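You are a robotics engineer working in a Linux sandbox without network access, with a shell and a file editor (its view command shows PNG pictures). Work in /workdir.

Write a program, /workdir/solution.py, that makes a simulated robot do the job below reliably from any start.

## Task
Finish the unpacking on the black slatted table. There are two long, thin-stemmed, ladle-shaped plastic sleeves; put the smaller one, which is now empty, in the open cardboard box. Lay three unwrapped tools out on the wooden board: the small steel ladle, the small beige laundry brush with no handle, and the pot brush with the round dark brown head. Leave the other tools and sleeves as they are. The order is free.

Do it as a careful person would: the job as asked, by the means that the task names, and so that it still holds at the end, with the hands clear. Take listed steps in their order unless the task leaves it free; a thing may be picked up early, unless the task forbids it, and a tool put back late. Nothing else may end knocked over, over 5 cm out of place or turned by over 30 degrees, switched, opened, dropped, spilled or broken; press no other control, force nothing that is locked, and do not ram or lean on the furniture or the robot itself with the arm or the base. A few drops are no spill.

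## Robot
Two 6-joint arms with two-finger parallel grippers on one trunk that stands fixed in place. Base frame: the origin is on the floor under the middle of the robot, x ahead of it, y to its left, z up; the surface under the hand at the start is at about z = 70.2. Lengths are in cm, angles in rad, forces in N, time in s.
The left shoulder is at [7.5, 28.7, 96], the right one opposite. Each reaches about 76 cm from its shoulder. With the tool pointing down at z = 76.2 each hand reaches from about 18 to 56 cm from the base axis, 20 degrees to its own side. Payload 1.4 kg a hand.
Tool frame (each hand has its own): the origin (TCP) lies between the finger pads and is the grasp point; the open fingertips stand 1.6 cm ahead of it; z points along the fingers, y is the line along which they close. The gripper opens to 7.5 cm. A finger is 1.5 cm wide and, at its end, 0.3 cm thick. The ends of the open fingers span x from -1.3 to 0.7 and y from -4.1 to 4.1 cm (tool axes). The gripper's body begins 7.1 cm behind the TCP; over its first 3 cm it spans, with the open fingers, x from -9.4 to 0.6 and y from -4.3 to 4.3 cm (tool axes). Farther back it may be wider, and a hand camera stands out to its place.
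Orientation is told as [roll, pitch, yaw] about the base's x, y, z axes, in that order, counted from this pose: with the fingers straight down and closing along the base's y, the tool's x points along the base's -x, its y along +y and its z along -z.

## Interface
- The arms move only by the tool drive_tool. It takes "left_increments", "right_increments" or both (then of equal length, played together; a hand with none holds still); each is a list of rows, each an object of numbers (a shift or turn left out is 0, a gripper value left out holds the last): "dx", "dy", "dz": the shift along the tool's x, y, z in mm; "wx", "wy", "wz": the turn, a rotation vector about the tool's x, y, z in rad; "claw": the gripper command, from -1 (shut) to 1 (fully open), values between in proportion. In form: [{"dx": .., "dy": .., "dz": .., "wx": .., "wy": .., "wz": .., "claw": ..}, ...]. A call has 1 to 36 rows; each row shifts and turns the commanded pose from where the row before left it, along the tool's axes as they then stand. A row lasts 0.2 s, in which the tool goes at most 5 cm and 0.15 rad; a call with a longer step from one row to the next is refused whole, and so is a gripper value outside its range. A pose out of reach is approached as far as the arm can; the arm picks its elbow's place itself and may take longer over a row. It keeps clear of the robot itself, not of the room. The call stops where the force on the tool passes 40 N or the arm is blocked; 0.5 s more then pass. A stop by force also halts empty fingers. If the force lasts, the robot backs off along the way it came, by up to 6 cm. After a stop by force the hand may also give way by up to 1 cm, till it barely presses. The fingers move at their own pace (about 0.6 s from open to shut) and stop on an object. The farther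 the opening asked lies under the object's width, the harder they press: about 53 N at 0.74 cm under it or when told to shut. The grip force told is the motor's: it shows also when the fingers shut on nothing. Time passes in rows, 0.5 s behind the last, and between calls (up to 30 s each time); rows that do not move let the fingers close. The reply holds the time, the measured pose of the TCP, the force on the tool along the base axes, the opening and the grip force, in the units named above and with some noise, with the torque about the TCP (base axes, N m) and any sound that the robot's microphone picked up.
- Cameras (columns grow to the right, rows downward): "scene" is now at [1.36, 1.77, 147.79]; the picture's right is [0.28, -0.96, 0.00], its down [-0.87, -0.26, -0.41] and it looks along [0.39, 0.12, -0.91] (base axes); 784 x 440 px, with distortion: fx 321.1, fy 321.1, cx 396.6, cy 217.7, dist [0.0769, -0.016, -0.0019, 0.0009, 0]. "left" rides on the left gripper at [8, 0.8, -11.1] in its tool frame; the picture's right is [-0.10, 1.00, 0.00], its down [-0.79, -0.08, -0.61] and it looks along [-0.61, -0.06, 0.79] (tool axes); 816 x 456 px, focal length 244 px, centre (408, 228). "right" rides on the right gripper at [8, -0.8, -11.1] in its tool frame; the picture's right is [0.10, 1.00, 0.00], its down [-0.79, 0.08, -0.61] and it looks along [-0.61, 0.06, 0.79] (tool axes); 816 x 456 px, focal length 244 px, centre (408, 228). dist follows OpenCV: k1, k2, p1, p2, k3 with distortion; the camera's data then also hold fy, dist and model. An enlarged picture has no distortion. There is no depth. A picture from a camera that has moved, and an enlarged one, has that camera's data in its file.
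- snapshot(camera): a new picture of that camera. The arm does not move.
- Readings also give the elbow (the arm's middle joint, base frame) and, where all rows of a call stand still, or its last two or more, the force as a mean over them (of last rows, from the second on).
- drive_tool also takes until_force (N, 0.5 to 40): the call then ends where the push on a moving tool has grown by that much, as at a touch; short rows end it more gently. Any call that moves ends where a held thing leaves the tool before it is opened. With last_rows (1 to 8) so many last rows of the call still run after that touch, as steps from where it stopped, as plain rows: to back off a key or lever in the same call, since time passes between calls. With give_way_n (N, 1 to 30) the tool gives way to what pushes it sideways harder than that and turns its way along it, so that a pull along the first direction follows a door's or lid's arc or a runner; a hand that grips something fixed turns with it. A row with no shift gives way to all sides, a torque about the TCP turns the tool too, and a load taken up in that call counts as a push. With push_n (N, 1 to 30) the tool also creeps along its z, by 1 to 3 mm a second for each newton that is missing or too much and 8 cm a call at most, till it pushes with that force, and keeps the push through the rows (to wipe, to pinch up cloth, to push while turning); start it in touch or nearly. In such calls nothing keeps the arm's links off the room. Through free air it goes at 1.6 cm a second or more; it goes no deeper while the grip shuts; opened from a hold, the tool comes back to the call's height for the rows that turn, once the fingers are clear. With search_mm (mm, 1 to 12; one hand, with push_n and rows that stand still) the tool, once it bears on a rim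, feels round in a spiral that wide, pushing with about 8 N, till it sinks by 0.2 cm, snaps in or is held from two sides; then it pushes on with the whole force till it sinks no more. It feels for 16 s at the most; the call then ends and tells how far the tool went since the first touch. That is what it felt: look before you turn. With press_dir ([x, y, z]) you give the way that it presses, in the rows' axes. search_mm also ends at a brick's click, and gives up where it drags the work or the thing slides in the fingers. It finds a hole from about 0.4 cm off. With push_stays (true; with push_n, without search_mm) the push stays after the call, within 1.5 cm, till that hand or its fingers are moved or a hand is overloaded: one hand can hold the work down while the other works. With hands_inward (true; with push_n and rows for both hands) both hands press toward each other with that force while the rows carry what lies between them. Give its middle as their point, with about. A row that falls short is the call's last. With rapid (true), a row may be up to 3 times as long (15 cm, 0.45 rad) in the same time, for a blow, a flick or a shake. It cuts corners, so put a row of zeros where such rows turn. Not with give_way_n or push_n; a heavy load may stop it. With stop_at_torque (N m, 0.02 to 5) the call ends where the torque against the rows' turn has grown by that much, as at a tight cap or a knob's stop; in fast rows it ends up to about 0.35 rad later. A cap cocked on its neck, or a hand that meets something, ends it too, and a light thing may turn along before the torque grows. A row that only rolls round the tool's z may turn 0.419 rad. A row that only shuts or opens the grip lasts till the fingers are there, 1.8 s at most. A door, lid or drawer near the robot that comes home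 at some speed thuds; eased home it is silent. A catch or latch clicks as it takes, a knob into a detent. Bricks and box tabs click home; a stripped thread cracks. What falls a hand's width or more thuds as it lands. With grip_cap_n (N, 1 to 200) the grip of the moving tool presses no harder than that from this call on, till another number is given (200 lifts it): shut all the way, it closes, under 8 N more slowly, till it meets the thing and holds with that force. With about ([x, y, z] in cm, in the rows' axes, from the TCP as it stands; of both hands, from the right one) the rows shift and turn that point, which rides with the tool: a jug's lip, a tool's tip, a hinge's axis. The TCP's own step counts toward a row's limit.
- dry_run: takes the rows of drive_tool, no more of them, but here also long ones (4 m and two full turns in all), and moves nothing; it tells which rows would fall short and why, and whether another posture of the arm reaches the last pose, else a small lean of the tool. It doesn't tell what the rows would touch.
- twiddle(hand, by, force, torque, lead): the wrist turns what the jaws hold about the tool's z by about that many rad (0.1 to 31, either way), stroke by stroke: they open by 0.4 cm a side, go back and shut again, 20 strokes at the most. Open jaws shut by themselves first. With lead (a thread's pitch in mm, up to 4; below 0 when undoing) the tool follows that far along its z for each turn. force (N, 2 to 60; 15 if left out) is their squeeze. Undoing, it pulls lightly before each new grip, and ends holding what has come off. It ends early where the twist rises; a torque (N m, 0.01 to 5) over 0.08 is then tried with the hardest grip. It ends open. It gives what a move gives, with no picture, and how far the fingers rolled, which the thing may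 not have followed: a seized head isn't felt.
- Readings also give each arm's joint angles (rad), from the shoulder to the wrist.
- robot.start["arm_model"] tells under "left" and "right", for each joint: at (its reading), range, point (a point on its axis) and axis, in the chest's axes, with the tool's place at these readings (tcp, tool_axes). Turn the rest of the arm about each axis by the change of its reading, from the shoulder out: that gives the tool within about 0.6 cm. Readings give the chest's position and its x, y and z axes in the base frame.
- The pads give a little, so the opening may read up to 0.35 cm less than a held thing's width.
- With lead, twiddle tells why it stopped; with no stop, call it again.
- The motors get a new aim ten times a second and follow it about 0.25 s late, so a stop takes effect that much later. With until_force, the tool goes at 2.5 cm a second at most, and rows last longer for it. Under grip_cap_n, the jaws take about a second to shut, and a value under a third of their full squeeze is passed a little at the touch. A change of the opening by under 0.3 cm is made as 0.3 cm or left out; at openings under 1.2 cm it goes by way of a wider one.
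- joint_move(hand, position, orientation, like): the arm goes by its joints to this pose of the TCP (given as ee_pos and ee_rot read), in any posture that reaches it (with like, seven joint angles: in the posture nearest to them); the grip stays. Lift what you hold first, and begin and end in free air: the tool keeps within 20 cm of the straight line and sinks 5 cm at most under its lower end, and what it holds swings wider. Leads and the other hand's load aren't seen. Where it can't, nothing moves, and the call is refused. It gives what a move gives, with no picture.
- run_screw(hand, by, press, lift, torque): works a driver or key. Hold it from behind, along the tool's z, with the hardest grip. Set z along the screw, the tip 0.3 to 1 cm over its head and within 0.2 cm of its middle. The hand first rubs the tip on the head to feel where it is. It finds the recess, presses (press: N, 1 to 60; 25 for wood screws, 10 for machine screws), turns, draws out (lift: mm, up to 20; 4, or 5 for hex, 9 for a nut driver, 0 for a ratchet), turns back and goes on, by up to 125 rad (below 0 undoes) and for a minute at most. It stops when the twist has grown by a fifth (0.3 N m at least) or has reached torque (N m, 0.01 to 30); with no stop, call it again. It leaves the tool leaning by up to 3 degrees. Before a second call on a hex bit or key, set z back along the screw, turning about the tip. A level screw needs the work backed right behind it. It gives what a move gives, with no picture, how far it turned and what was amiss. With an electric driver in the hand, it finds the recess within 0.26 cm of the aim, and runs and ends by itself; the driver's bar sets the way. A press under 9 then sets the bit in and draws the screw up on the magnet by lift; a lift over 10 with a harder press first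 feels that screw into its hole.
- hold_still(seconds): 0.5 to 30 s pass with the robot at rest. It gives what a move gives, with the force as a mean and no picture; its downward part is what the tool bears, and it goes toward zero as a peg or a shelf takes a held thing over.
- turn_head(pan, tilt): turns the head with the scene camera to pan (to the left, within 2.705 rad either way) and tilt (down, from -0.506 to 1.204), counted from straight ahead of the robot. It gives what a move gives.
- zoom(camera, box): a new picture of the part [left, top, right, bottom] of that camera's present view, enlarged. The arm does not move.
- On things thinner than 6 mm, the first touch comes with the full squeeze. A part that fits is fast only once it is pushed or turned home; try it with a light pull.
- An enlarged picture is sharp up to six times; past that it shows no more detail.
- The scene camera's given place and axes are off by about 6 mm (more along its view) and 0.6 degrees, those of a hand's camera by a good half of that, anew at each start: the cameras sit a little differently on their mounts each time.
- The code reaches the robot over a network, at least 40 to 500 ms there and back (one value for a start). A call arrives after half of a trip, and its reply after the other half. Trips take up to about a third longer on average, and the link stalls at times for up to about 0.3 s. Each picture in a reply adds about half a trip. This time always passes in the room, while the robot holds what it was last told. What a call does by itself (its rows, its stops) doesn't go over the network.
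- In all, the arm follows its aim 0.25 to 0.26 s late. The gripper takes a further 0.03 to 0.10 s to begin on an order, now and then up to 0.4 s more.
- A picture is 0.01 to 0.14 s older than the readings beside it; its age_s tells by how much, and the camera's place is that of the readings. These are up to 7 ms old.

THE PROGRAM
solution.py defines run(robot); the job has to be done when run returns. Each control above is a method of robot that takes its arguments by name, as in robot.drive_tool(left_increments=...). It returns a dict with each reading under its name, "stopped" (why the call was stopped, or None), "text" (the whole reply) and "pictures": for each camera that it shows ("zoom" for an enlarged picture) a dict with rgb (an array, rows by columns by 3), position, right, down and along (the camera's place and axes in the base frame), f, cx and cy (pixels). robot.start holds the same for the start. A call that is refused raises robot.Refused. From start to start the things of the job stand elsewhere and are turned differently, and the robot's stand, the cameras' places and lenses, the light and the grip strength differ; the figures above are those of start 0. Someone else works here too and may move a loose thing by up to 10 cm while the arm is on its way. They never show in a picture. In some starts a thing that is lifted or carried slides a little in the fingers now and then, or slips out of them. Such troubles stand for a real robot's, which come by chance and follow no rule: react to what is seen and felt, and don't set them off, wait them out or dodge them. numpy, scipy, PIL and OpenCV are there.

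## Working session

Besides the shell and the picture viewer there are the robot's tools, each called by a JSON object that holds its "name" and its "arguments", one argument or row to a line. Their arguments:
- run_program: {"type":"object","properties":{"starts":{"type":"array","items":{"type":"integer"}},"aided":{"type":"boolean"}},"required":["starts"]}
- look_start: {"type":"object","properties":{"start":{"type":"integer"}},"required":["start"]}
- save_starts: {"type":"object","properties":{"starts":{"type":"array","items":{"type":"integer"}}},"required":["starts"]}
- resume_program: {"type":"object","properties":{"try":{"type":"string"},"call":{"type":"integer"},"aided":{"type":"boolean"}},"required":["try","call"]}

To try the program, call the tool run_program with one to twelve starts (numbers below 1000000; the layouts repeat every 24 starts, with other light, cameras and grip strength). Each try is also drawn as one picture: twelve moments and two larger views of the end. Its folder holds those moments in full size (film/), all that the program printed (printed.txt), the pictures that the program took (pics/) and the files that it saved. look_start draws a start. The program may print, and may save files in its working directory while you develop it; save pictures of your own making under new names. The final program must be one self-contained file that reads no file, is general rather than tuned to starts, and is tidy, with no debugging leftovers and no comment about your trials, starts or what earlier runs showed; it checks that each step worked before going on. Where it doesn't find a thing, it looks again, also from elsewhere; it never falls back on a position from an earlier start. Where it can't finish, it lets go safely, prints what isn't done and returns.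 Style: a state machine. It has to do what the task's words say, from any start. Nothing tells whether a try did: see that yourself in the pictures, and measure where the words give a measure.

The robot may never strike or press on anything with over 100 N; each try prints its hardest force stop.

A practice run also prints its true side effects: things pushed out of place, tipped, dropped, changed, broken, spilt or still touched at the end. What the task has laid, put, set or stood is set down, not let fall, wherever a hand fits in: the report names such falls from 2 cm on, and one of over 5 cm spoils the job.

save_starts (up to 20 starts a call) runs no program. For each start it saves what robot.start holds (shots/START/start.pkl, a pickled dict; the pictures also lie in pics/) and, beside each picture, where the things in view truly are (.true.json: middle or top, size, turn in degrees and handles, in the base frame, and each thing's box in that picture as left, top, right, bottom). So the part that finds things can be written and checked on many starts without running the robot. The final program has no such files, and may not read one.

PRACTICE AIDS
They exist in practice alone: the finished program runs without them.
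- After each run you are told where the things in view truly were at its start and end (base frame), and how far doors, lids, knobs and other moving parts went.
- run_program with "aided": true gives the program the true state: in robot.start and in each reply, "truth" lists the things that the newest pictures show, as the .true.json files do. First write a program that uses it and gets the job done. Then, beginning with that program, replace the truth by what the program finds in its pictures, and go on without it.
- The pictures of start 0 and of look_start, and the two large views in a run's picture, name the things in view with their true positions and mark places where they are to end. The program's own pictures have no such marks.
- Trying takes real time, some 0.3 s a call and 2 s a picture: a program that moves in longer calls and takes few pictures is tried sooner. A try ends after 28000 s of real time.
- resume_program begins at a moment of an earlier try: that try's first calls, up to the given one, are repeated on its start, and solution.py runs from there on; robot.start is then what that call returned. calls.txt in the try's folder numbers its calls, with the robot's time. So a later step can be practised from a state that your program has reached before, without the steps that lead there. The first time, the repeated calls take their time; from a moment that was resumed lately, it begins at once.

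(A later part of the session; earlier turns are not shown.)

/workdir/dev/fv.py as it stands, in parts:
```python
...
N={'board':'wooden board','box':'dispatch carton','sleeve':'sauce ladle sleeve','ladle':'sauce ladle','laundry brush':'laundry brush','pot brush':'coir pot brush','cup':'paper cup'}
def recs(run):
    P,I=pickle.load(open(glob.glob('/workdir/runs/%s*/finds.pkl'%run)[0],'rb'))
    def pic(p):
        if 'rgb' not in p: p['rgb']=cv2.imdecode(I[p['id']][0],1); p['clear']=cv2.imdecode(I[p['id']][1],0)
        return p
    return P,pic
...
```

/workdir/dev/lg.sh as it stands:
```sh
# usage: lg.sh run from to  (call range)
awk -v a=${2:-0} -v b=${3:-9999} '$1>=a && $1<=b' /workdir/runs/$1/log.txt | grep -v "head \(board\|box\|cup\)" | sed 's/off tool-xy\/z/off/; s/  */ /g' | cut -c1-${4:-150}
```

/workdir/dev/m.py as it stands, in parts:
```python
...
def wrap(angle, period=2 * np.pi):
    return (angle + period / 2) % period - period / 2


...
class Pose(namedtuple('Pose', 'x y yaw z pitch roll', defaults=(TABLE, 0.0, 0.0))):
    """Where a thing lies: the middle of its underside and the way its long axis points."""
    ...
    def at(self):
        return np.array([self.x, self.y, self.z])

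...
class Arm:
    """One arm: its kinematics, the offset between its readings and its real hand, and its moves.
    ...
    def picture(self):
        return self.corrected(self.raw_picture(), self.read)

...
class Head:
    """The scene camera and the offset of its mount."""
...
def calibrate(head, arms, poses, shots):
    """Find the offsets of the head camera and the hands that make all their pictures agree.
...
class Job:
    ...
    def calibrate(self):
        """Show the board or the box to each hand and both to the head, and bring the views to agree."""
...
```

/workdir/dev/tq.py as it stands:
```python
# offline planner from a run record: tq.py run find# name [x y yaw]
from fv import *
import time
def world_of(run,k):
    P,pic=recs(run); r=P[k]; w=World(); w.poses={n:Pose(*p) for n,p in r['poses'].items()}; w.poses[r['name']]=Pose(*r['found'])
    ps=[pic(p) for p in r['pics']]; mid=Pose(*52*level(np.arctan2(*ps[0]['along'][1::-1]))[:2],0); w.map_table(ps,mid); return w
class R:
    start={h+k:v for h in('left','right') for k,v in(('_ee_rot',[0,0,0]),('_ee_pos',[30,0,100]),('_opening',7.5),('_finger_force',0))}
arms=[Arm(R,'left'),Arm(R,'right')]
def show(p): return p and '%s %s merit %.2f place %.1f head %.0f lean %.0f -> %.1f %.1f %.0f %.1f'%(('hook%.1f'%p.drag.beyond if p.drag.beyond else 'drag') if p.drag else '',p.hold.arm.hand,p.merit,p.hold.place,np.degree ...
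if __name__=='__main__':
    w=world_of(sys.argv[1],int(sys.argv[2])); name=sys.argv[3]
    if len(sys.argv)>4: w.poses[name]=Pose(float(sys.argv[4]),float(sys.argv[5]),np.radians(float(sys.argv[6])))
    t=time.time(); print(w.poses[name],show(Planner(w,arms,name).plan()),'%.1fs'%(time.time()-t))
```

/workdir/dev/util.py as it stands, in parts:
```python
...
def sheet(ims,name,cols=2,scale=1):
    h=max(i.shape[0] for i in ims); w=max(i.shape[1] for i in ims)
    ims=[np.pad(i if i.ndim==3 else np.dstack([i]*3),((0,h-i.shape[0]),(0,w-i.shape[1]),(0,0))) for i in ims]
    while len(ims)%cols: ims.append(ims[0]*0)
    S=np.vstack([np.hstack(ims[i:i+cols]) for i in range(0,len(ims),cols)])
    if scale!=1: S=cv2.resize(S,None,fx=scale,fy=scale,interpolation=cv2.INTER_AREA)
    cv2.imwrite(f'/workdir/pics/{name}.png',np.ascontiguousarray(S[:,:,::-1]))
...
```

```bash
cd /workdir/dev && ls ../runs | tail -30 | tr '\n' ' '; ls ../runs/052*; sh lg.sh $(ls ../runs | grep ^052) 0 60 170 | head -80; cat cv.py; cat fv.py; cat t11.py
```

```text
048_start50 048_start51 048_start52 048_start53 049_start73 050_start44 050_start48 050_start54 050_start55 050_start56 050_start57 050_start58 050_start59 050_start60 050_start61 050_start62 050_start63 052_start1 053_start65 053_start66 053_start67 053_start68 053_start69 053_start70 053_start71 053_start72 053_start74 053_start75 053_start76 053_start77 calls.txt
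film
film.png
finds.pkl
log.txt
pics
printed.txt
solution.py
 0 0.0 BEGIN
 0 0.0 ORIENT
 8 25.1 CALIBRATE
 15 37.0 head [-0.0 -0.1 -0.9] [0.50 -0.24 0.17] left[0.00 0.00 -0.35][0.0 -0.0 -0.0]0.00 right[0.01 -0.02 -0.77][-0.9 2.7 -0.2]-0.08 boarderr [3.9 -0.9 -0.2] boxerr [1.0
 15 37.0 SURVEY
 20 37.0 find#10 head sleeve [0.76] [47.5 -40.9 138.4 70.2] err [2.7 -1.0 -0.3]
 20 37.0 find#11 head ladle [0.41] None 
 20 37.0 find#12 head laundry brush [0.63] [50.0 -20.3 134.4 70.2] err [2.1 0.1 -9.6]
 20 37.0 find#13 head pot brush [0.23] None 
 20 37.0 CHOOSE
 20 37.0 plan laundry brush right merit 0.55 place 0.0 head 180 lean 46 -> [72.0 -31.5 -171.0 72.4] cpu 0.6
 20 37.0 APPROACH
 22 80.6 SHIFT flat brush [0.1 -0.3 -0.9] [49.71, -19.83, 79.46] [17.09, 59.01, 100.92]
 22 80.6 ALIGN
 23 81.6 SHIFT flat brush [-0.1 0.3 0.9] [49.49, -19.86, 78.91] [17.09, 59.01, 100.92]
 23 81.6 SHIFT flat brush [0.1 -0.3 -0.9] [49.49, -19.86, 78.91] [17.09, 59.01, 100.92]
 23 81.6 settle [49.6 -19.9 78.2] off [-0.04 -0.06 -0.06] rot [-0.1 -0.0 -0.2] lag [0.1 0.0 0.4]
 24 81.6 SHIFT flat brush [-0.1 0.3 0.9] None None
 24 81.6 SHIFT flat brush [0.1 -0.3 -0.9] None None
 24 81.6 fit#14 None 
 24 81.6 find#15 hand laundry brush [0.27, 0.45] None 
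 24 81.6 PRINT Interrupted in align: the hand does not see the laundry brush
 24 81.6 RECOVER
 25 85.4 SHIFT flat brush [-0.1 0.3 0.9] [49.47, -19.85, 78.89] [17.09, 59.01, 100.92]
 25 85.4 SHIFT flat brush [0.1 -0.3 -0.9] [49.47, -19.85, 78.89] [17.09, 59.01, 100.92]
 26 87.5 SHIFT flat brush [-0.1 0.3 0.9] [49.03, -20.1, 81.64] [17.09, 59.0, 100.92]
 26 87.5 SHIFT flat brush [0.1 -0.3 -0.9] [49.03, -20.1, 81.64] [17.09, 59.0, 100.92]
 26 87.5 SURVEY
 32 93.9 find#19 head sleeve [0.76] [47.4 -40.9 138.4 70.2] err [2.7 -1.0 -0.3]
 32 93.9 find#20 head ladle [0.4] None 
 32 93.9 find#21 head laundry brush [0.64, 0.64] [50.0 -20.3 134.4 70.2] err [2.1 0.1 -9.6]
 32 93.9 find#22 head pot brush [0.24] None 
 32 93.9 CHOOSE
 32 93.9 plan laundry brush right merit 0.55 place 0.0 head 180 lean 46 -> [72.0 -31.5 -171.0 72.4] cpu 0.6
 32 93.9 APPROACH
 34 132.6 SHIFT flat brush [-0.1 0.3 0.9] [49.55, -19.67, 79.41] [17.08, 59.0, 100.95]
 34 132.6 SHIFT flat brush [0.1 -0.3 -0.9] [49.55, -19.67, 79.41] [17.08, 59.0, 100.95]
 34 132.6 ALIGN
 35 133.7 SHIFT flat brush [-0.1 0.3 0.9] [49.31, -19.93, 78.71] [17.09, 59.0, 100.95]
 35 133.7 SHIFT flat brush [0.1 -0.3 -0.9] [49.31, -19.93, 78.71] [17.09, 59.0, 100.95]
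 35 133.7 settle [49.6 -19.9 78.2] off [-0.12 -0.23 -0.26] rot [0.3 0.1 -0.4] lag [-0.3 0.1 0.2]
 36 133.7 SHIFT flat brush [-0.1 0.3 0.9] None None
 36 133.7 SHIFT flat brush [0.1 -0.3 -0.9] None None
 36 133.7 fit#23 None 
 36 133.7 find#24 hand laundry brush [0.26, 0.43] None 
 36 133.7 PRINT Interrupted in align: the hand does not see the laundry brush
 36 133.7 RECOVER
 37 137.6 SHIFT flat brush [-0.1 0.3 0.9] [49.38, -19.93, 78.73] [17.09, 59.0, 100.95]
 37 137.6 SHIFT flat brush [0.1 -0.3 -0.9] [49.38, -19.93, 78.73] [17.09, 59.0, 100.95]
 38 139.8 SHIFT flat brush [-0.1 0.3 0.9] [49.17, -20.07, 81.58] [17.09, 59.0, 100.95]
 38 139.8 SHIFT flat brush [0.1 -0.3 -0.9] [49.17, -20.07, 81.58] [17.09, 59.0, 100.95]
 38 139.8 SURVEY
 44 146.2 find#28 head sleeve [0.76] [47.4 -40.9 138.4 70.2] err [2.7 -1.0 -0.3]
 44 146.2 find#29 head ladle [0.41] None 
 44 146.2 find#30 head laundry brush [0.63, 0.63] [50.0 -20.3 134.4 70.2] err [2.1 0.1 -9.6]
 44 146.2 find#31 head pot brush [0.23] None 
 44 146.2 CHOOSE
 44 146.2 plan laundry brush right merit 0.55 place 0.0 head 180 lean 46 -> [72.0 -31.5 -171.0 72.4] cpu 0.6
 44 146.2 APPROACH
 46 185.1 SHIFT flat brush [-0.1 0.3 0.9] [49.77, -19.67, 79.51] [17.09, 59.0, 100.97]
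 46 185.1 SHIFT flat brush [0.1 -0.3 -0.9] [49.77, -19.67, 79.51] [17.09, 59.0, 100.97]
 46 185.1 ALIGN
 47 186.1 SHIFT flat brush [-0.1 0.3 0.9] [49.54, -19.86, 78.9] [17.09, 59.0, 100.97]
 47 186.1 SHIFT flat brush [0.1 -0.3 -0.9] [49.54, -19.86, 78.9] [17.09, 59.0, 100.97]
 47 186.1 settle [49.6 -19.9 78.2] off [-0.01 -0.02 -0.07] rot [-0.5 -0.1 0.2] lag [0.2 0.2 0.5]
 48 186.1 SHIFT flat brush [-0.1 0.3 0.9] None None
 48 186.1 SHIFT flat brush [0.1 -0.3 -0.9] None None
 48 186.1 fit#32 None 
 48 186.1 find#33 hand laundry brush [0.23, 0.45] None 
 48 186.1 PRINT Interrupted in align: the hand does not see the laundry brush
 48 186.1 RECOVER
 49 189.6 SHIFT flat brush [-0.1 0.3 0.9] [49.52, -19.86, 78.89] [17.1, 59.0, 100.97]
 49 189.6 SHIFT flat brush [0.1 -0.3 -0.9] [49.52, -19.86, 78.89] [17.1, 59.0, 100.97]
 50 191.9 SHIFT flat brush [-0.1 0.3 0.9] [48.93, -20.1, 81.63] [17.1, 59.0, 100.97]
 50 191.9 SHIFT flat brush [0.1 -0.3 -0.9] [48.93, -20.1, 81.63] [17.1, 59.0, 100.97]
 50 191.9 SURVEY
 56 198.3 find#37 head sleeve [0.76] [47.4 -40.9 138.4 70.2] err [2.7 -1.0 -0.3]
 56 198.3 find#38 head ladle [0.4] None 
 56 198.3 find#39 head laundry brush [0.63, 0.63] [50.0 -20.3 134.4 70.2] err [2.1 0.1 -9.6]
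 56 198.3 find#40 head pot brush [0.23] None 
from fv import *
P,pic=recs(sys.argv[1]); c=[r for r in P if r['name']=='cal'][-1]; ims=[]
for o,n,p,rd,first in c['shots']:
    p=pic(p); im=np.uint8(255*(p['rgb']/255)**.7); t=c['truth'][N[n]]; tp=Pose(*t['centre'][:2],np.radians(t['yaw']))
    draw(p,n,tp,im,(255,0,0)); draw(p,n,first,im,(0,255,0)); print(o,n,np.round(first[:3],2),t['centre'])
    for q in outline_edges(p,n,Pose(*first),18)[1]: cv2.circle(im,tuple(np.round(q).astype(int).tolist()),2,(0,200,255),-1)
    ims.append(cv2.resize(im,(784,440)))
sheet(ims,'a',2,1)
import sys,pickle,glob,cv2,numpy as np
from util import sheet
from m import *
N={'board':'wooden board','box':'dispatch carton','sleeve':'sauce ladle sleeve','ladle':'sauce ladle','laundry brush':'laundry brush','pot brush':'coir pot brush','cup':'paper cup'}
def recs(run):
    P,I=pickle.load(open(glob.glob('/workdir/runs/%s*/finds.pkl'%run)[0],'rb'))
    def pic(p):
        if 'rgb' not in p: p['rgb']=cv2.imdecode(I[p['id']][0],1); p['clear']=cv2.imdecode(I[p['id']][1],0)
        return p
    return P,pic
def draw(p,name,pose,im=None,col=(0,255,0),s=1):
    im=cv2.resize(p['rgb'],None,fx=s,fy=s,interpolation=cv2.INTER_CUBIC) if im is None else im
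    for _,pts in MODELS[name].parts:
        q=(project(p,Pose(*pose).outward(pts))+.5)*s-.5; q=q[(abs(q)<5000).all(1)]
        if len(q)>2: cv2.polylines(im,[cv2.convexHull(np.round(q).astype(np.int32))],True,col,1)
    return im
if __name__=='__main__':
    ims=[]
    for a in sys.argv[1:]:
        if '_' in a: P,pic=recs(a); continue
        r=P[int(a)]; pose=r['found'] or r['last']; name=r['name']
        if r['pics'][0]['position'][2]<135:
            p=pic(r['pics'][0]); im=np.uint8(255*(p['rgb']/255)**.7)
            if r['last']: draw(p,name,r['last'],im,(255,0,0))
            if r['found']: draw(p,name,r['found'],im)
            cs,_=cv2.findContours(255-p['clear'],0,2); cv2.drawContours(im,cs,-1,(0,200,255),1); im=im[:400,158:658].copy()
        else:
            ps=[pic(p) for p in r['pics']]; c=Pose(*pose); h=20 if name in('box','board') else 15
            v=Map(ps,c.at[:2]-[h*1.25,h],c.at[:2]+[h*1.25,h],c.z+1.5,h/200); im=np.uint8(255*(np.clip(v.rgb,0,255)/255)**.7)
            for ps_,col in((r['last'],(255,0,0)),(r['found'],(0,255,0))):
                if ps_:
                    for _,pts in MODELS[name].parts: cv2.polylines(im,[cv2.convexHull(np.round(v.cells(Pose(*ps_).outward(pts))).astype(np.int32))],True,col,1)
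        cv2.putText(im,a,(2,16),0,.6,(255,255,0)); ims.append(im)
    sheet(ims,'a',min(3,len(ims)))
from tq import *
P,pic=recs('041_start1')
w=World(); R_=np.radians
w.poses={'board':Pose(76.4,-36.8,R_(135)),'box':Pose(48.7,-76.2,R_(-128)),'sleeve':Pose(45,-40.1,R_(138.5)),'ladle':Pose(71.6,-58.3,R_(134)),'laundry brush':Pose(47.9,-20.4,R_(15)),'pot brush':Pose(11.2,-49.3,R_(151),**PROPPED),'cup':Pose(73.9,-17.4,0)}
ps=[pic(P[1]['pics'][0])]; w.map_table(ps,Pose(40,-35,0))
if __name__=='__main__':
  for n in Job.ORDER:
    for i in range(3):
        t=time.time(); pl=Planner(w,arms,n); p=pl.plan(); print(n,len(pl.holds(w.poses[n])),show(p),'%.1f'%(time.time()-t))
        if not p: break
        w.poses[n]=p.target
        if w.in_place(n): break
  for n in Job.ORDER:
    if w.in_place(n): continue
    pose=w.poses[n]; pl=Planner(w,arms,n); out=[]
    for place,skew,flip,lean in product(pl.grip.places+((3.5,) if n=='ladle' else ()),(0,.2,-.2),(0,np.pi),np.radians(np.arange(-20,75,4))):
        arm=arms[1];h=Hold(arm,place,flip+skew,lean); f=hold_frame(n,pose,h); e=arm.ease(f); Pk=hand_pucks(f,pl.grip.opening); rs=[room(Pk[k:k+1],pl.posts) for k in range(len(Pk))]
        out.append((min(e,min(rs)),n,place,round(np.degrees(flip+skew)),round(np.degrees(lean)),round(e,2),round(min(rs),2),int(np.argmin(rs)),np.round(arm.inverse(f)[0],2)))
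    for o in sorted(out,key=lambda o:-o[0])[:5]: print(*o[1:])
```

{"name": "look_start", "arguments": {
  "start": 25
}}

```text
time: 0.0
left_ee_pos: [30.58, 29.83, 102.25]
left_ee_rot: [-0.005, -0.004, -0.007]
left_force: [0.1, -0.1, -0.3]
left_moment: [-0.01, -0.01, 0.03]
left_opening: 7.5
left_finger_force: 0.0
left_joint angles: [0.003, 0.077, 0.0, 1.578, 1.485, 1.566, -0.003]
left_elbow: [9.99, 30.0, 122.3]
right_ee_pos: [23.06, -31.82, 102.23]
right_ee_rot: [0.005, 0.002, 0.007]
right_force: [-0.4, 0.6, -1.1]
right_moment: [0.0, 0.0, -0.01]
right_opening: 7.5
right_finger_force: 0.1
right_joint angles: [-0.086, -0.201, 0.0, 1.838, 1.506, 1.567, -0.093]
right_elbow: [2.69, -29.7, 121.91]
chest position: [0.01, 0.0, 96.01]
chest axes: [[1.0, 0.0, 0.0], [0.0, 1.0, 0.0], [0.0, 0.0, 1.0]]
head pan, tilt: [-1.054, 0.84]
pictures: runs/054_start25/pics/000_scene.png, runs/054_start25/pics/000_right.png, runs/054_start25/pics/000_left.png
```

View /workdir/runs/054_start25/pics/000_scene.png

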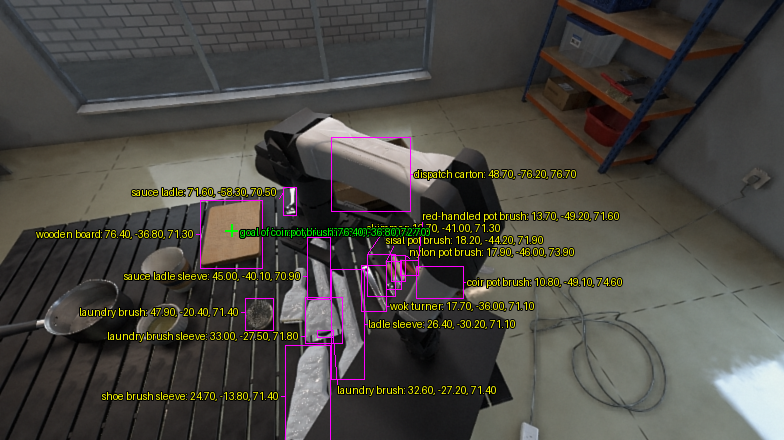

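View /workdir/runs/052_start1/film.png

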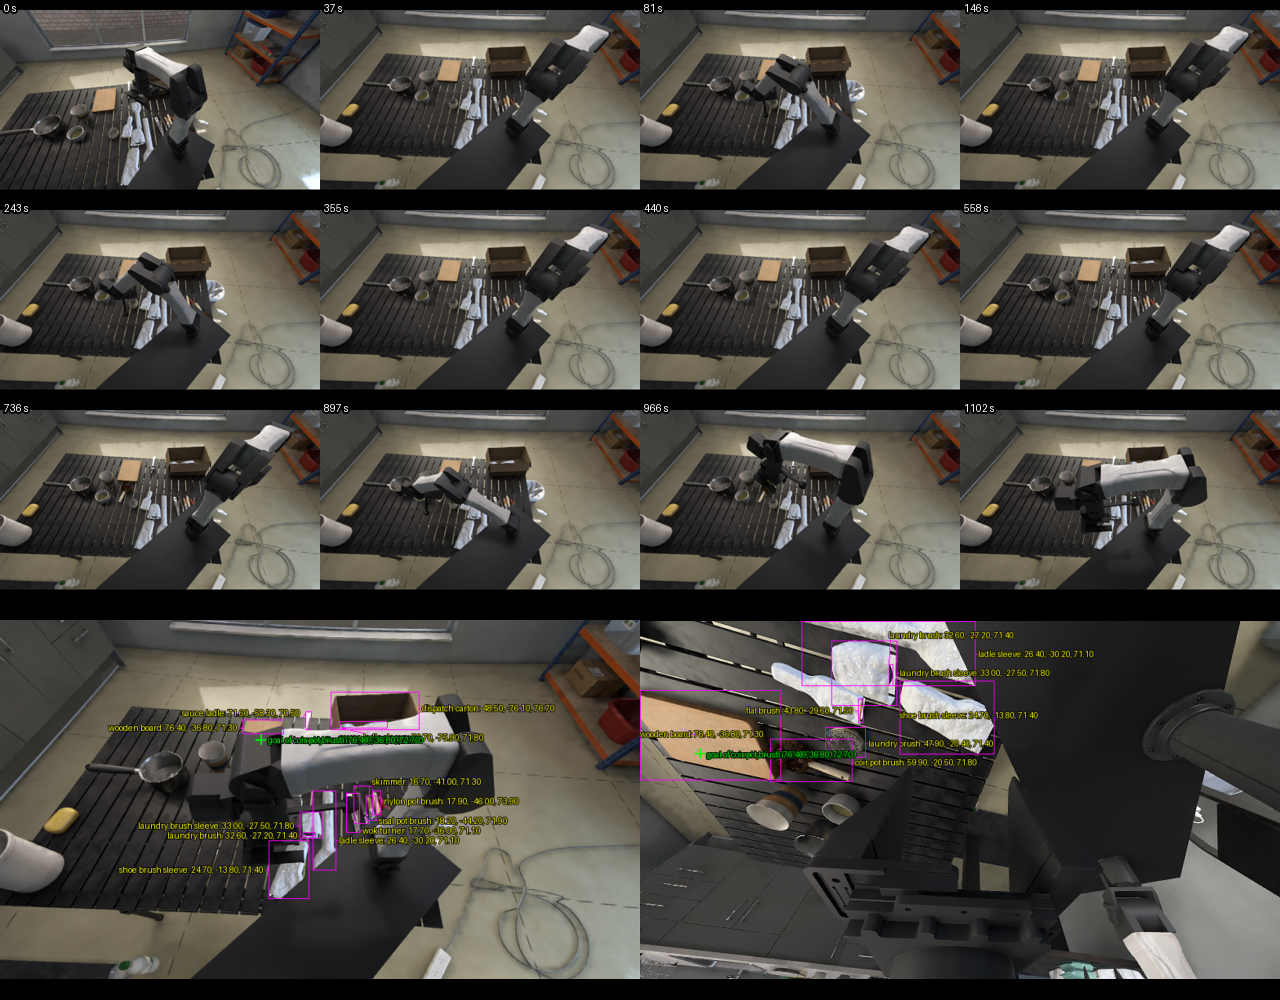

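```bash
cd /workdir/dev && python3 cv.py 052_start1; ls ../shots | tr '\n' ' '; cat t17.py | head -40
```

```text
right box [ 52.19 -77.61   0.86] [48.7, -76.2, 76.7]
head board [ 77.08 -36.45   2.36] [76.4, -36.8, 71.3]
head box [ 49.34 -75.73   0.89] [48.7, -76.2, 76.7]
0 1 10 100 101 102 103 104 105 106 107 108 109 11 110 111 113 114 115 116 117 118 119 12 120 13 14 15 17 18 19 2 20 21 22 23 25 3 4 5 6 7 8 9 from fv import *
import m,os
rows=[]
for r in sorted(glob.glob('../runs/04[58]_*')):
    run=os.path.basename(r); P,pic=recs(run)
    fl=[(i,q) for i,q in enumerate(P) if q['name']=='pot brush' and q['pics'][0]['position'][2]<135 and q['last'] and len(q['last'])>4 and abs(q['last'][4])<.12 and q['found']]
    if not fl: continue
    i,q=fl[min(1,len(fl)-1)]; p=pic(q['pics'][0]); t=q['truth']['coir pot brush']
    pose=Pose(*q['found']); eye=p['position']
    # sight-line back to z=70.3
    x,y=flatten(eye,pose.at+1.6*UP,71.9); pose=Pose(x,y,pose.yaw,70.3)
    v=Map([p],pose.at[:2]-[13,13],pose.at[:2]+[13,13],71.9,.05)
    M=cv2.getRotationMatrix2D((260,260),np.degrees(pose.yaw),1); im=cv2.warpAffine(np.uint8(255*(np.clip(v.rgb,0,255)/255)**.7),M,(520,520))[150:370,40:480].copy()
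    cv2.circle(im,(220+92,110),78,(0,255,0)); cv2.rectangle(im,(220-175,110-18),(220+12,110+18),(0,255,0))
    cv2.putText(im,'%s %.1f t%s'%(run[4:],q['found'][3],t['tilt']),(2,16),0,.6,(255,255,0)); rows.append(im); print(run,t['centre'],t.get('size'),t['tilt'])
sheet(rows[:20],'a',4,.9)
```

View /workdir/pics/a.png

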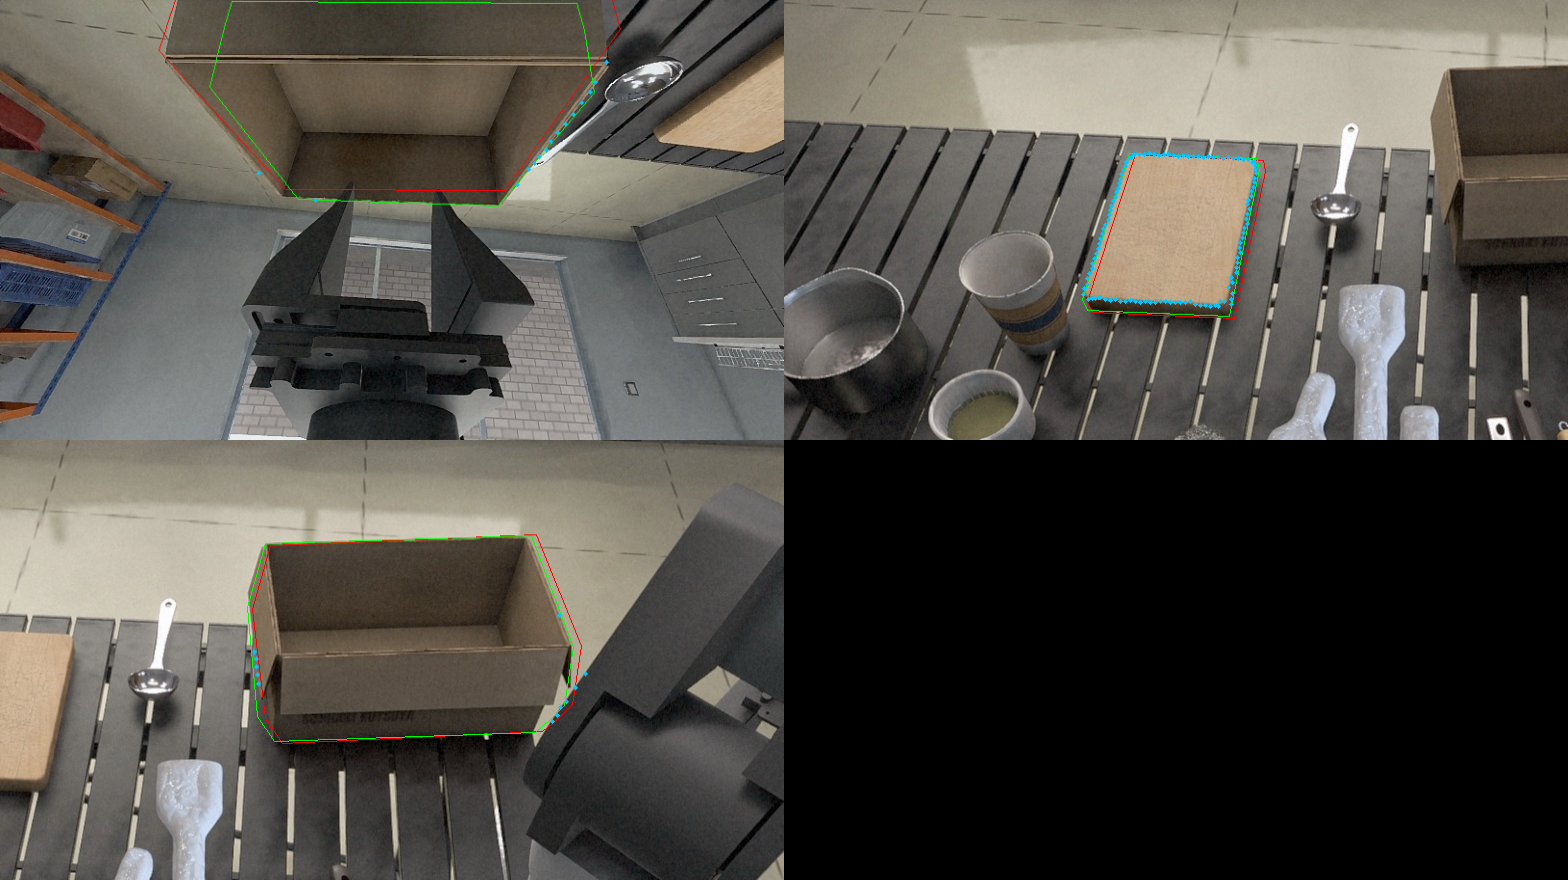

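```bash
cd /workdir/dev && cat > t23.py <<'E'
from fv import *
ims=[]
for run in sys.argv[1:]:
    P,pic=recs(run); c=[r for r in P if r['name']=='cal'][-1]
    for o,n,p,rd,first in c['shots']:
        p=pic(p); rgb=cv2.GaussianBlur(p['rgb']/p['cast'],(0,0),1.0); R,G,B=np.moveaxis(rgb,-1,0)
        fs=[(R-B)/60,(R-B)/(R+B+20)/.3,(R-G)/(R+G+20)/.15]
        for f in fs: ims.append(cv2.resize(cv2.applyColorMap(np.uint8(255*np.clip(f,0,1)),cv2.COLORMAP_TURBO)[:,:,::-1],(520,292)))
sheet(ims,'a',3)
E
python3 t23.py 052_start1 053_start65
```

```text
(no output)
```

View /workdir/pics/a.png

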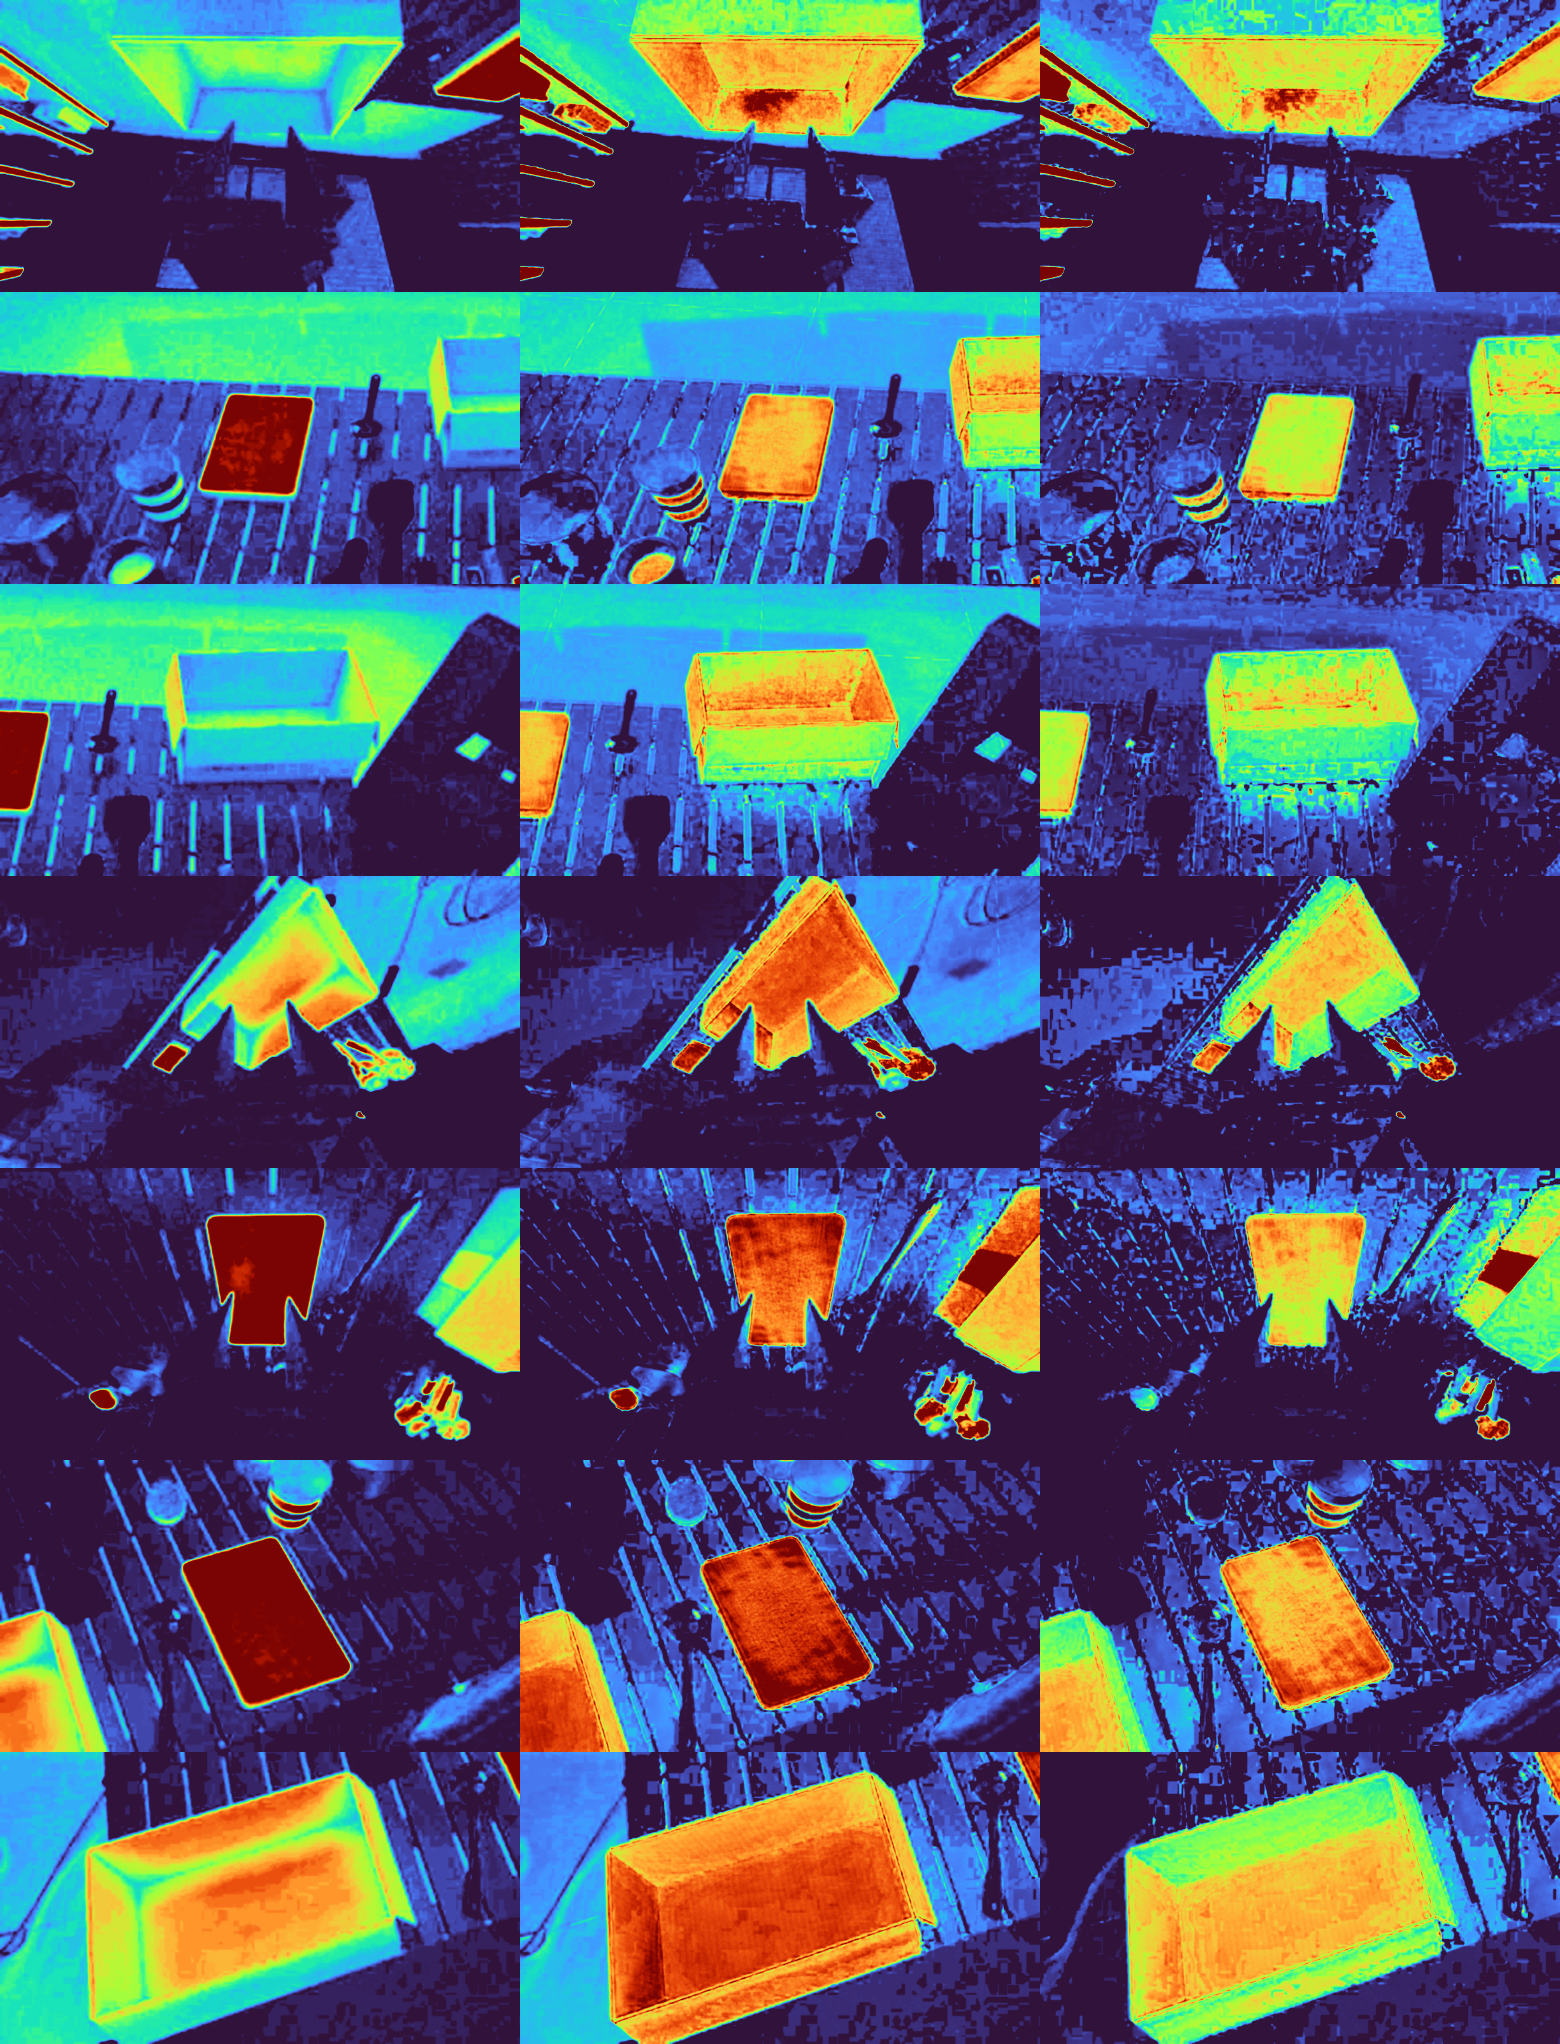

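```bash
cd /workdir/dev && cat tq.py && cat > t24.py <<'E'
from fv import *
import m,os,time
class R: start={h+k:v for h in('left','right') for k,v in(('_ee_pos',[30,0,100]),('_ee_rot',[0,0,0]),('_opening',7.5),('_finger_force',0))}
def mk(c):
    def w(picture):
        r,_,b=np.moveaxis(cv2.GaussianBlur(picture['rgb']/picture['cast'],(0,0),.7),-1,0)
        return (r-b)/60 if c is None else (r-b)/(r+b+c)*(160+c)/60
    return w
runs=sorted(sum((glob.glob('../runs/%s*'%a) for a in sys.argv[2:]),[]))
for c in eval(sys.argv[1]):
    m.warmth=mk(c); out=[]
    for r in runs:
        run=os.path.basename(r)
        try: P,pic=recs(run); q=[x for x in P if x['name']=='cal'][-1]
        except Exception as e: continue
        arms=[Arm(R,'left'),Arm(R,'right')]; head=Head(R); head.wide=q['wide']
        for a,mo in zip(arms,q['mounts']): a.mount=mo
        own={'head':head,'left':arms[0],'right':arms[1]}
        shots=[(own[o],n,pic(p),rd,Pose(*f)) for o,n,p,rd,f in q['shots']]
        res=m.calibrate(head,arms,{n:Pose(*p) for n,p in q['poses'].items()},shots)
        e=[]
        for n in('board','box'):
            t=q['truth'][N[n]]; e+=[*(res[n].at[:2]-t['centre'][:2]),np.degrees(wrap(res[n].yaw-np.radians(t['yaw']),np.pi))]
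        out.append(e+list(head.offset[:3])+[arms[0].shift[2],arms[1].shift[2]]+list(np.degrees(arms[0].twist))+list(np.degrees(arms[1].twist)))
        if len(runs)<4: print(run,np.round(out[-1],1))
    out=np.array(out); np.set_printoptions(linewidth=200,suppress=True)
    print(c,len(out),'\n mean',np.round(out.mean(0),2),'\n std ',np.round(out.std(0),2),'\n max ',np.round(abs(out).max(0),2),flush=True)
E
python3 t24.py "[None,80,40,20]" 052 & python3 t24.py "[None,80,40,20]" 050 053 048 > o1.txt; wait; cat o1.txt
```

```text
# offline planner from a run record: tq.py run find# name [x y yaw]
from fv import *
import time
def world_of(run,k):
    P,pic=recs(run); r=P[k]; w=World(); w.poses={n:Pose(*p) for n,p in r['poses'].items()}; w.poses[r['name']]=Pose(*r['found'])
    ps=[pic(p) for p in r['pics']]; mid=Pose(*52*level(np.arctan2(*ps[0]['along'][1::-1]))[:2],0); w.map_table(ps,mid); return w
class R:
    start={h+k:v for h in('left','right') for k,v in(('_ee_rot',[0,0,0]),('_ee_pos',[30,0,100]),('_opening',7.5),('_finger_force',0))}
arms=[Arm(R,'left'),Arm(R,'right')]
def show(p): return p and '%s %s merit %.2f place %.1f head %.0f lean %.0f -> %.1f %.1f %.0f %.1f'%(('hook%.1f'%p.drag.beyond if p.drag.beyond else 'drag') if p.drag else '',p.hold.arm.hand,p.merit,p.hold.place,np.degrees(p.hold.heading),np.degrees(p.hold.lean),p.target.x,p.target.y,np.degrees(wrap(p.target.yaw)),p.target.z)
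if __name__=='__main__':
    w=world_of(sys.argv[1],int(sys.argv[2])); name=sys.argv[3]
    if len(sys.argv)>4: w.poses[name]=Pose(float(sys.argv[4]),float(sys.argv[5]),np.radians(float(sys.argv[6])))
    t=time.time(); print(w.poses[name],show(Planner(w,arms,name).plan()),'%.1fs'%(time.time()-t))
052_start1 [ 3.1 -0.9  0.3  0.9 -0.1 -0.7 -0.  -0.1 -0.4 -0.4 -0.4 -0.  -0.   0.   0.5  0.5  0. ]
None 1 
 mean [ 3.15 -0.92  0.3   0.92 -0.14 -0.66 -0.02 -0.08 -0.42 -0.35 -0.37 -0.   -0.    0.    0.55  0.49  0.02] 
 std  [0. 0. 0. 0. 0. 0. 0. 0. 0. 0. 0. 0. 0. 0. 0. 0. 0.] 
 max  [3.15 0.92 0.3  0.92 0.14 0.66 0.02 0.08 0.42 0.35 0.37 0.   0.   0.   0.55 0.49 0.02]
052_start1 [ 1.  -0.1 -0.1  0.7 -0.3 -1.1  0.  -0.  -0.3 -0.4 -0.6 -0.   0.   0.  -0.3  1.8 -1.7]
80 1 
 mean [ 1.05 -0.05 -0.07  0.73 -0.26 -1.06  0.03 -0.04 -0.31 -0.35 -0.62 -0.    0.    0.   -0.26  1.78 -1.73] 
 std  [0. 0. 0. 0. 0. 0. 0. 0. 0. 0. 0. 0. 0. 0. 0. 0. 0.] 
 max  [1.05 0.05 0.07 0.73 0.26 1.06 0.03 0.04 0.31 0.35 0.62 0.   0.   0.   0.26 1.78 1.73]
052_start1 [ 0.5 -0.1 -0.2  0.2  0.1 -1.2  0.1 -0.  -0.2 -0.4 -0.6 -0.   0.  -0.   0.2  2.7 -1.6]
40 1 
 mean [ 0.53 -0.05 -0.22  0.18  0.11 -1.22  0.09 -0.02 -0.19 -0.35 -0.56 -0.    0.   -0.    0.16  2.69 -1.57] 
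 std  [0. 0. 0. 0. 0. 0. 0. 0. 0. 0. 0. 0. 0. 0. 0. 0. 0.] 
 max  [0.53 0.05 0.22 0.18 0.11 1.22 0.09 0.02 0.19 0.35 0.56 0.   0.   0.   0.16 2.69 1.57]
052_start1 [ 0.7  0.  -0.1  0.4  0.2 -1.2  0.  -0.1 -0.  -0.4 -0.6 -0.  -0.  -0.  -0.5  2.5 -2.1]
20 1 
 mean [ 0.71  0.02 -0.07  0.41  0.24 -1.16  0.05 -0.07 -0.04 -0.35 -0.58 -0.   -0.   -0.   -0.55  2.5  -2.13] 
 std  [0. 0. 0. 0. 0. 0. 0. 0. 0. 0. 0. 0. 0. 0. 0. 0. 0.] 
 max  [0.71 0.02 0.07 0.41 0.24 1.16 0.05 0.07 0.04 0.35 0.58 0.   0.   0.   0.55 2.5  2.13]
None 36 
 mean [ 0.26 -0.29 -0.05  0.49  0.19 -0.   -0.07 -0.04 -0.67 -0.35 -0.12 -0.67 -0.54 -1.12  1.12 -0.9  -0.13] 
 std  [0.21 0.48 0.4  0.34 0.52 0.47 0.13 0.19 0.6  0.19 0.18 2.05 1.82 1.69 1.65 1.91 1.98] 
 max  [0.73 1.28 0.95 1.09 1.36 1.16 0.34 0.61 1.78 0.69 0.47 4.86 4.16 3.98 4.78 3.59 3.96]
80 36 
 mean [-0.11 -0.06 -0.02  0.27  0.12  0.02 -0.02  0.05 -0.04 -0.39 -0.37 -0.36 -0.34 -1.03  0.42 -0.07 -0.25] 
 std  [0.22 0.42 0.39 0.29 0.5  0.37 0.12 0.17 0.66 0.21 0.23 2.06 2.01 1.83 1.65 1.84 1.99] 
 max  [0.44 0.95 0.89 0.76 1.24 0.71 0.28 0.48 1.66 0.68 0.85 5.35 4.39 4.07 5.16 4.4  3.84]
40 36 
 mean [-0.18  0.11  0.01  0.29  0.08 -0.02  0.    0.05  0.19 -0.42 -0.39 -0.37 -0.44 -0.94 -0.11  0.06 -0.3 ] 
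 std  [0.25 0.42 0.36 0.29 0.51 0.36 0.13 0.17 0.61 0.22 0.23 2.09 2.03 1.88 1.78 1.77 2.02] 
 max  [0.65 1.14 0.95 0.71 1.19 0.66 0.4  0.41 1.31 0.72 0.87 5.81 4.73 4.15 4.83 4.47 3.96]
20 36 
 mean [-0.22  0.21  0.01  0.28  0.03 -0.03  0.02  0.06  0.34 -0.42 -0.41 -0.23 -0.47 -0.9  -0.4   0.18 -0.32] 
 std  [0.25 0.43 0.36 0.3  0.51 0.36 0.13 0.18 0.57 0.23 0.23 2.19 2.04 1.91 1.8  1.71 1.98] 
 max  [0.7  1.19 0.88 0.74 1.15 0.75 0.42 0.41 1.35 0.72 0.89 6.09 4.83 4.21 4.25 4.45 3.9 ]
```

```bash
cd /workdir/dev && cp m1.py bak53_m1.py; cp m2.py bak53_m2.py; cp m3.py bak53_m3.py; cp m4.py bak53_m4.py; cp m5.py bak53_m5.py; cat ed.py; cat > t25.py <<'E'
from fv import *
P,pic=recs('052_start1')
for i,r in enumerate(P):
    if r['name']!='cal' and r['pics'][0]['position'][2]<135: print(i,r['name'],r['found'] is not None,end='; ')
ims=[np.uint8(255*(pic(P[k]['pics'][0])['rgb']/255)**.7) for k in (15,)]
z=[pic(p) for p in P[12]['pics']]
ims+=[cv2.resize(np.uint8(255*(p['rgb']/255)**.7),(816,456)) for p in z]
sheet(ims,'a',2)
E
python3 t25.py | cut -c1-1500
```

```text
def sub(f,a,b,n=1):
    s=open(f).read(); assert s.count(a)>=1,(f,a); open(f,'w').write(s.replace(a,b,n))
14 laundry brush False; 15 laundry brush False; 23 laundry brush False; 24 laundry brush False; 32 laundry brush False; 33 laundry brush False; 41 laundry brush False; 42 laundry brush False; 50 laundry brush False; 51 laundry brush False; 59 laundry brush False; 60 laundry brush False; 68 laundry brush False; 69 laundry brush False; 77 laundry brush False; 78 laundry brush False; 86 sleeve True; 87 sleeve True; 97 ladle False; 98 pot brush False; 99 ladle False; 100 pot brush True; 101 pot brush True; 102 pot brush True; 103 swing True; 111 pot brush False; 112 pot brush True; 113 pot brush False; 121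 pot brush False; 122 pot brush True; 123 pot brush True; 124 pot brush True; 125 pot brush False; 126 pot brush False; 134 pot brush False; 135 pot brush True; 136 pot brush False; 144 pot brush False; 145 pot brush True; 146 pot brush True; 147 pot brush True; 148 pot brush False; 149 pot brush False; 157 ladle False; 158 ladle False; 159 ladle False; 160 ladle False; 161 ladle False; 162 ladle False; 163 ladle False; 164 ladle False; 165 ladle False; 166 ladle False; 167 ladle False; 168 ladle False; 169 ladle False; 170 ladle False; 171 ladle False; 172 ladle False; 173 ladle False; 174 ladle False; 175 ladle False; 176 ladle False; 177 ladle False; 178 ladle False; 179 ladle False; 
```

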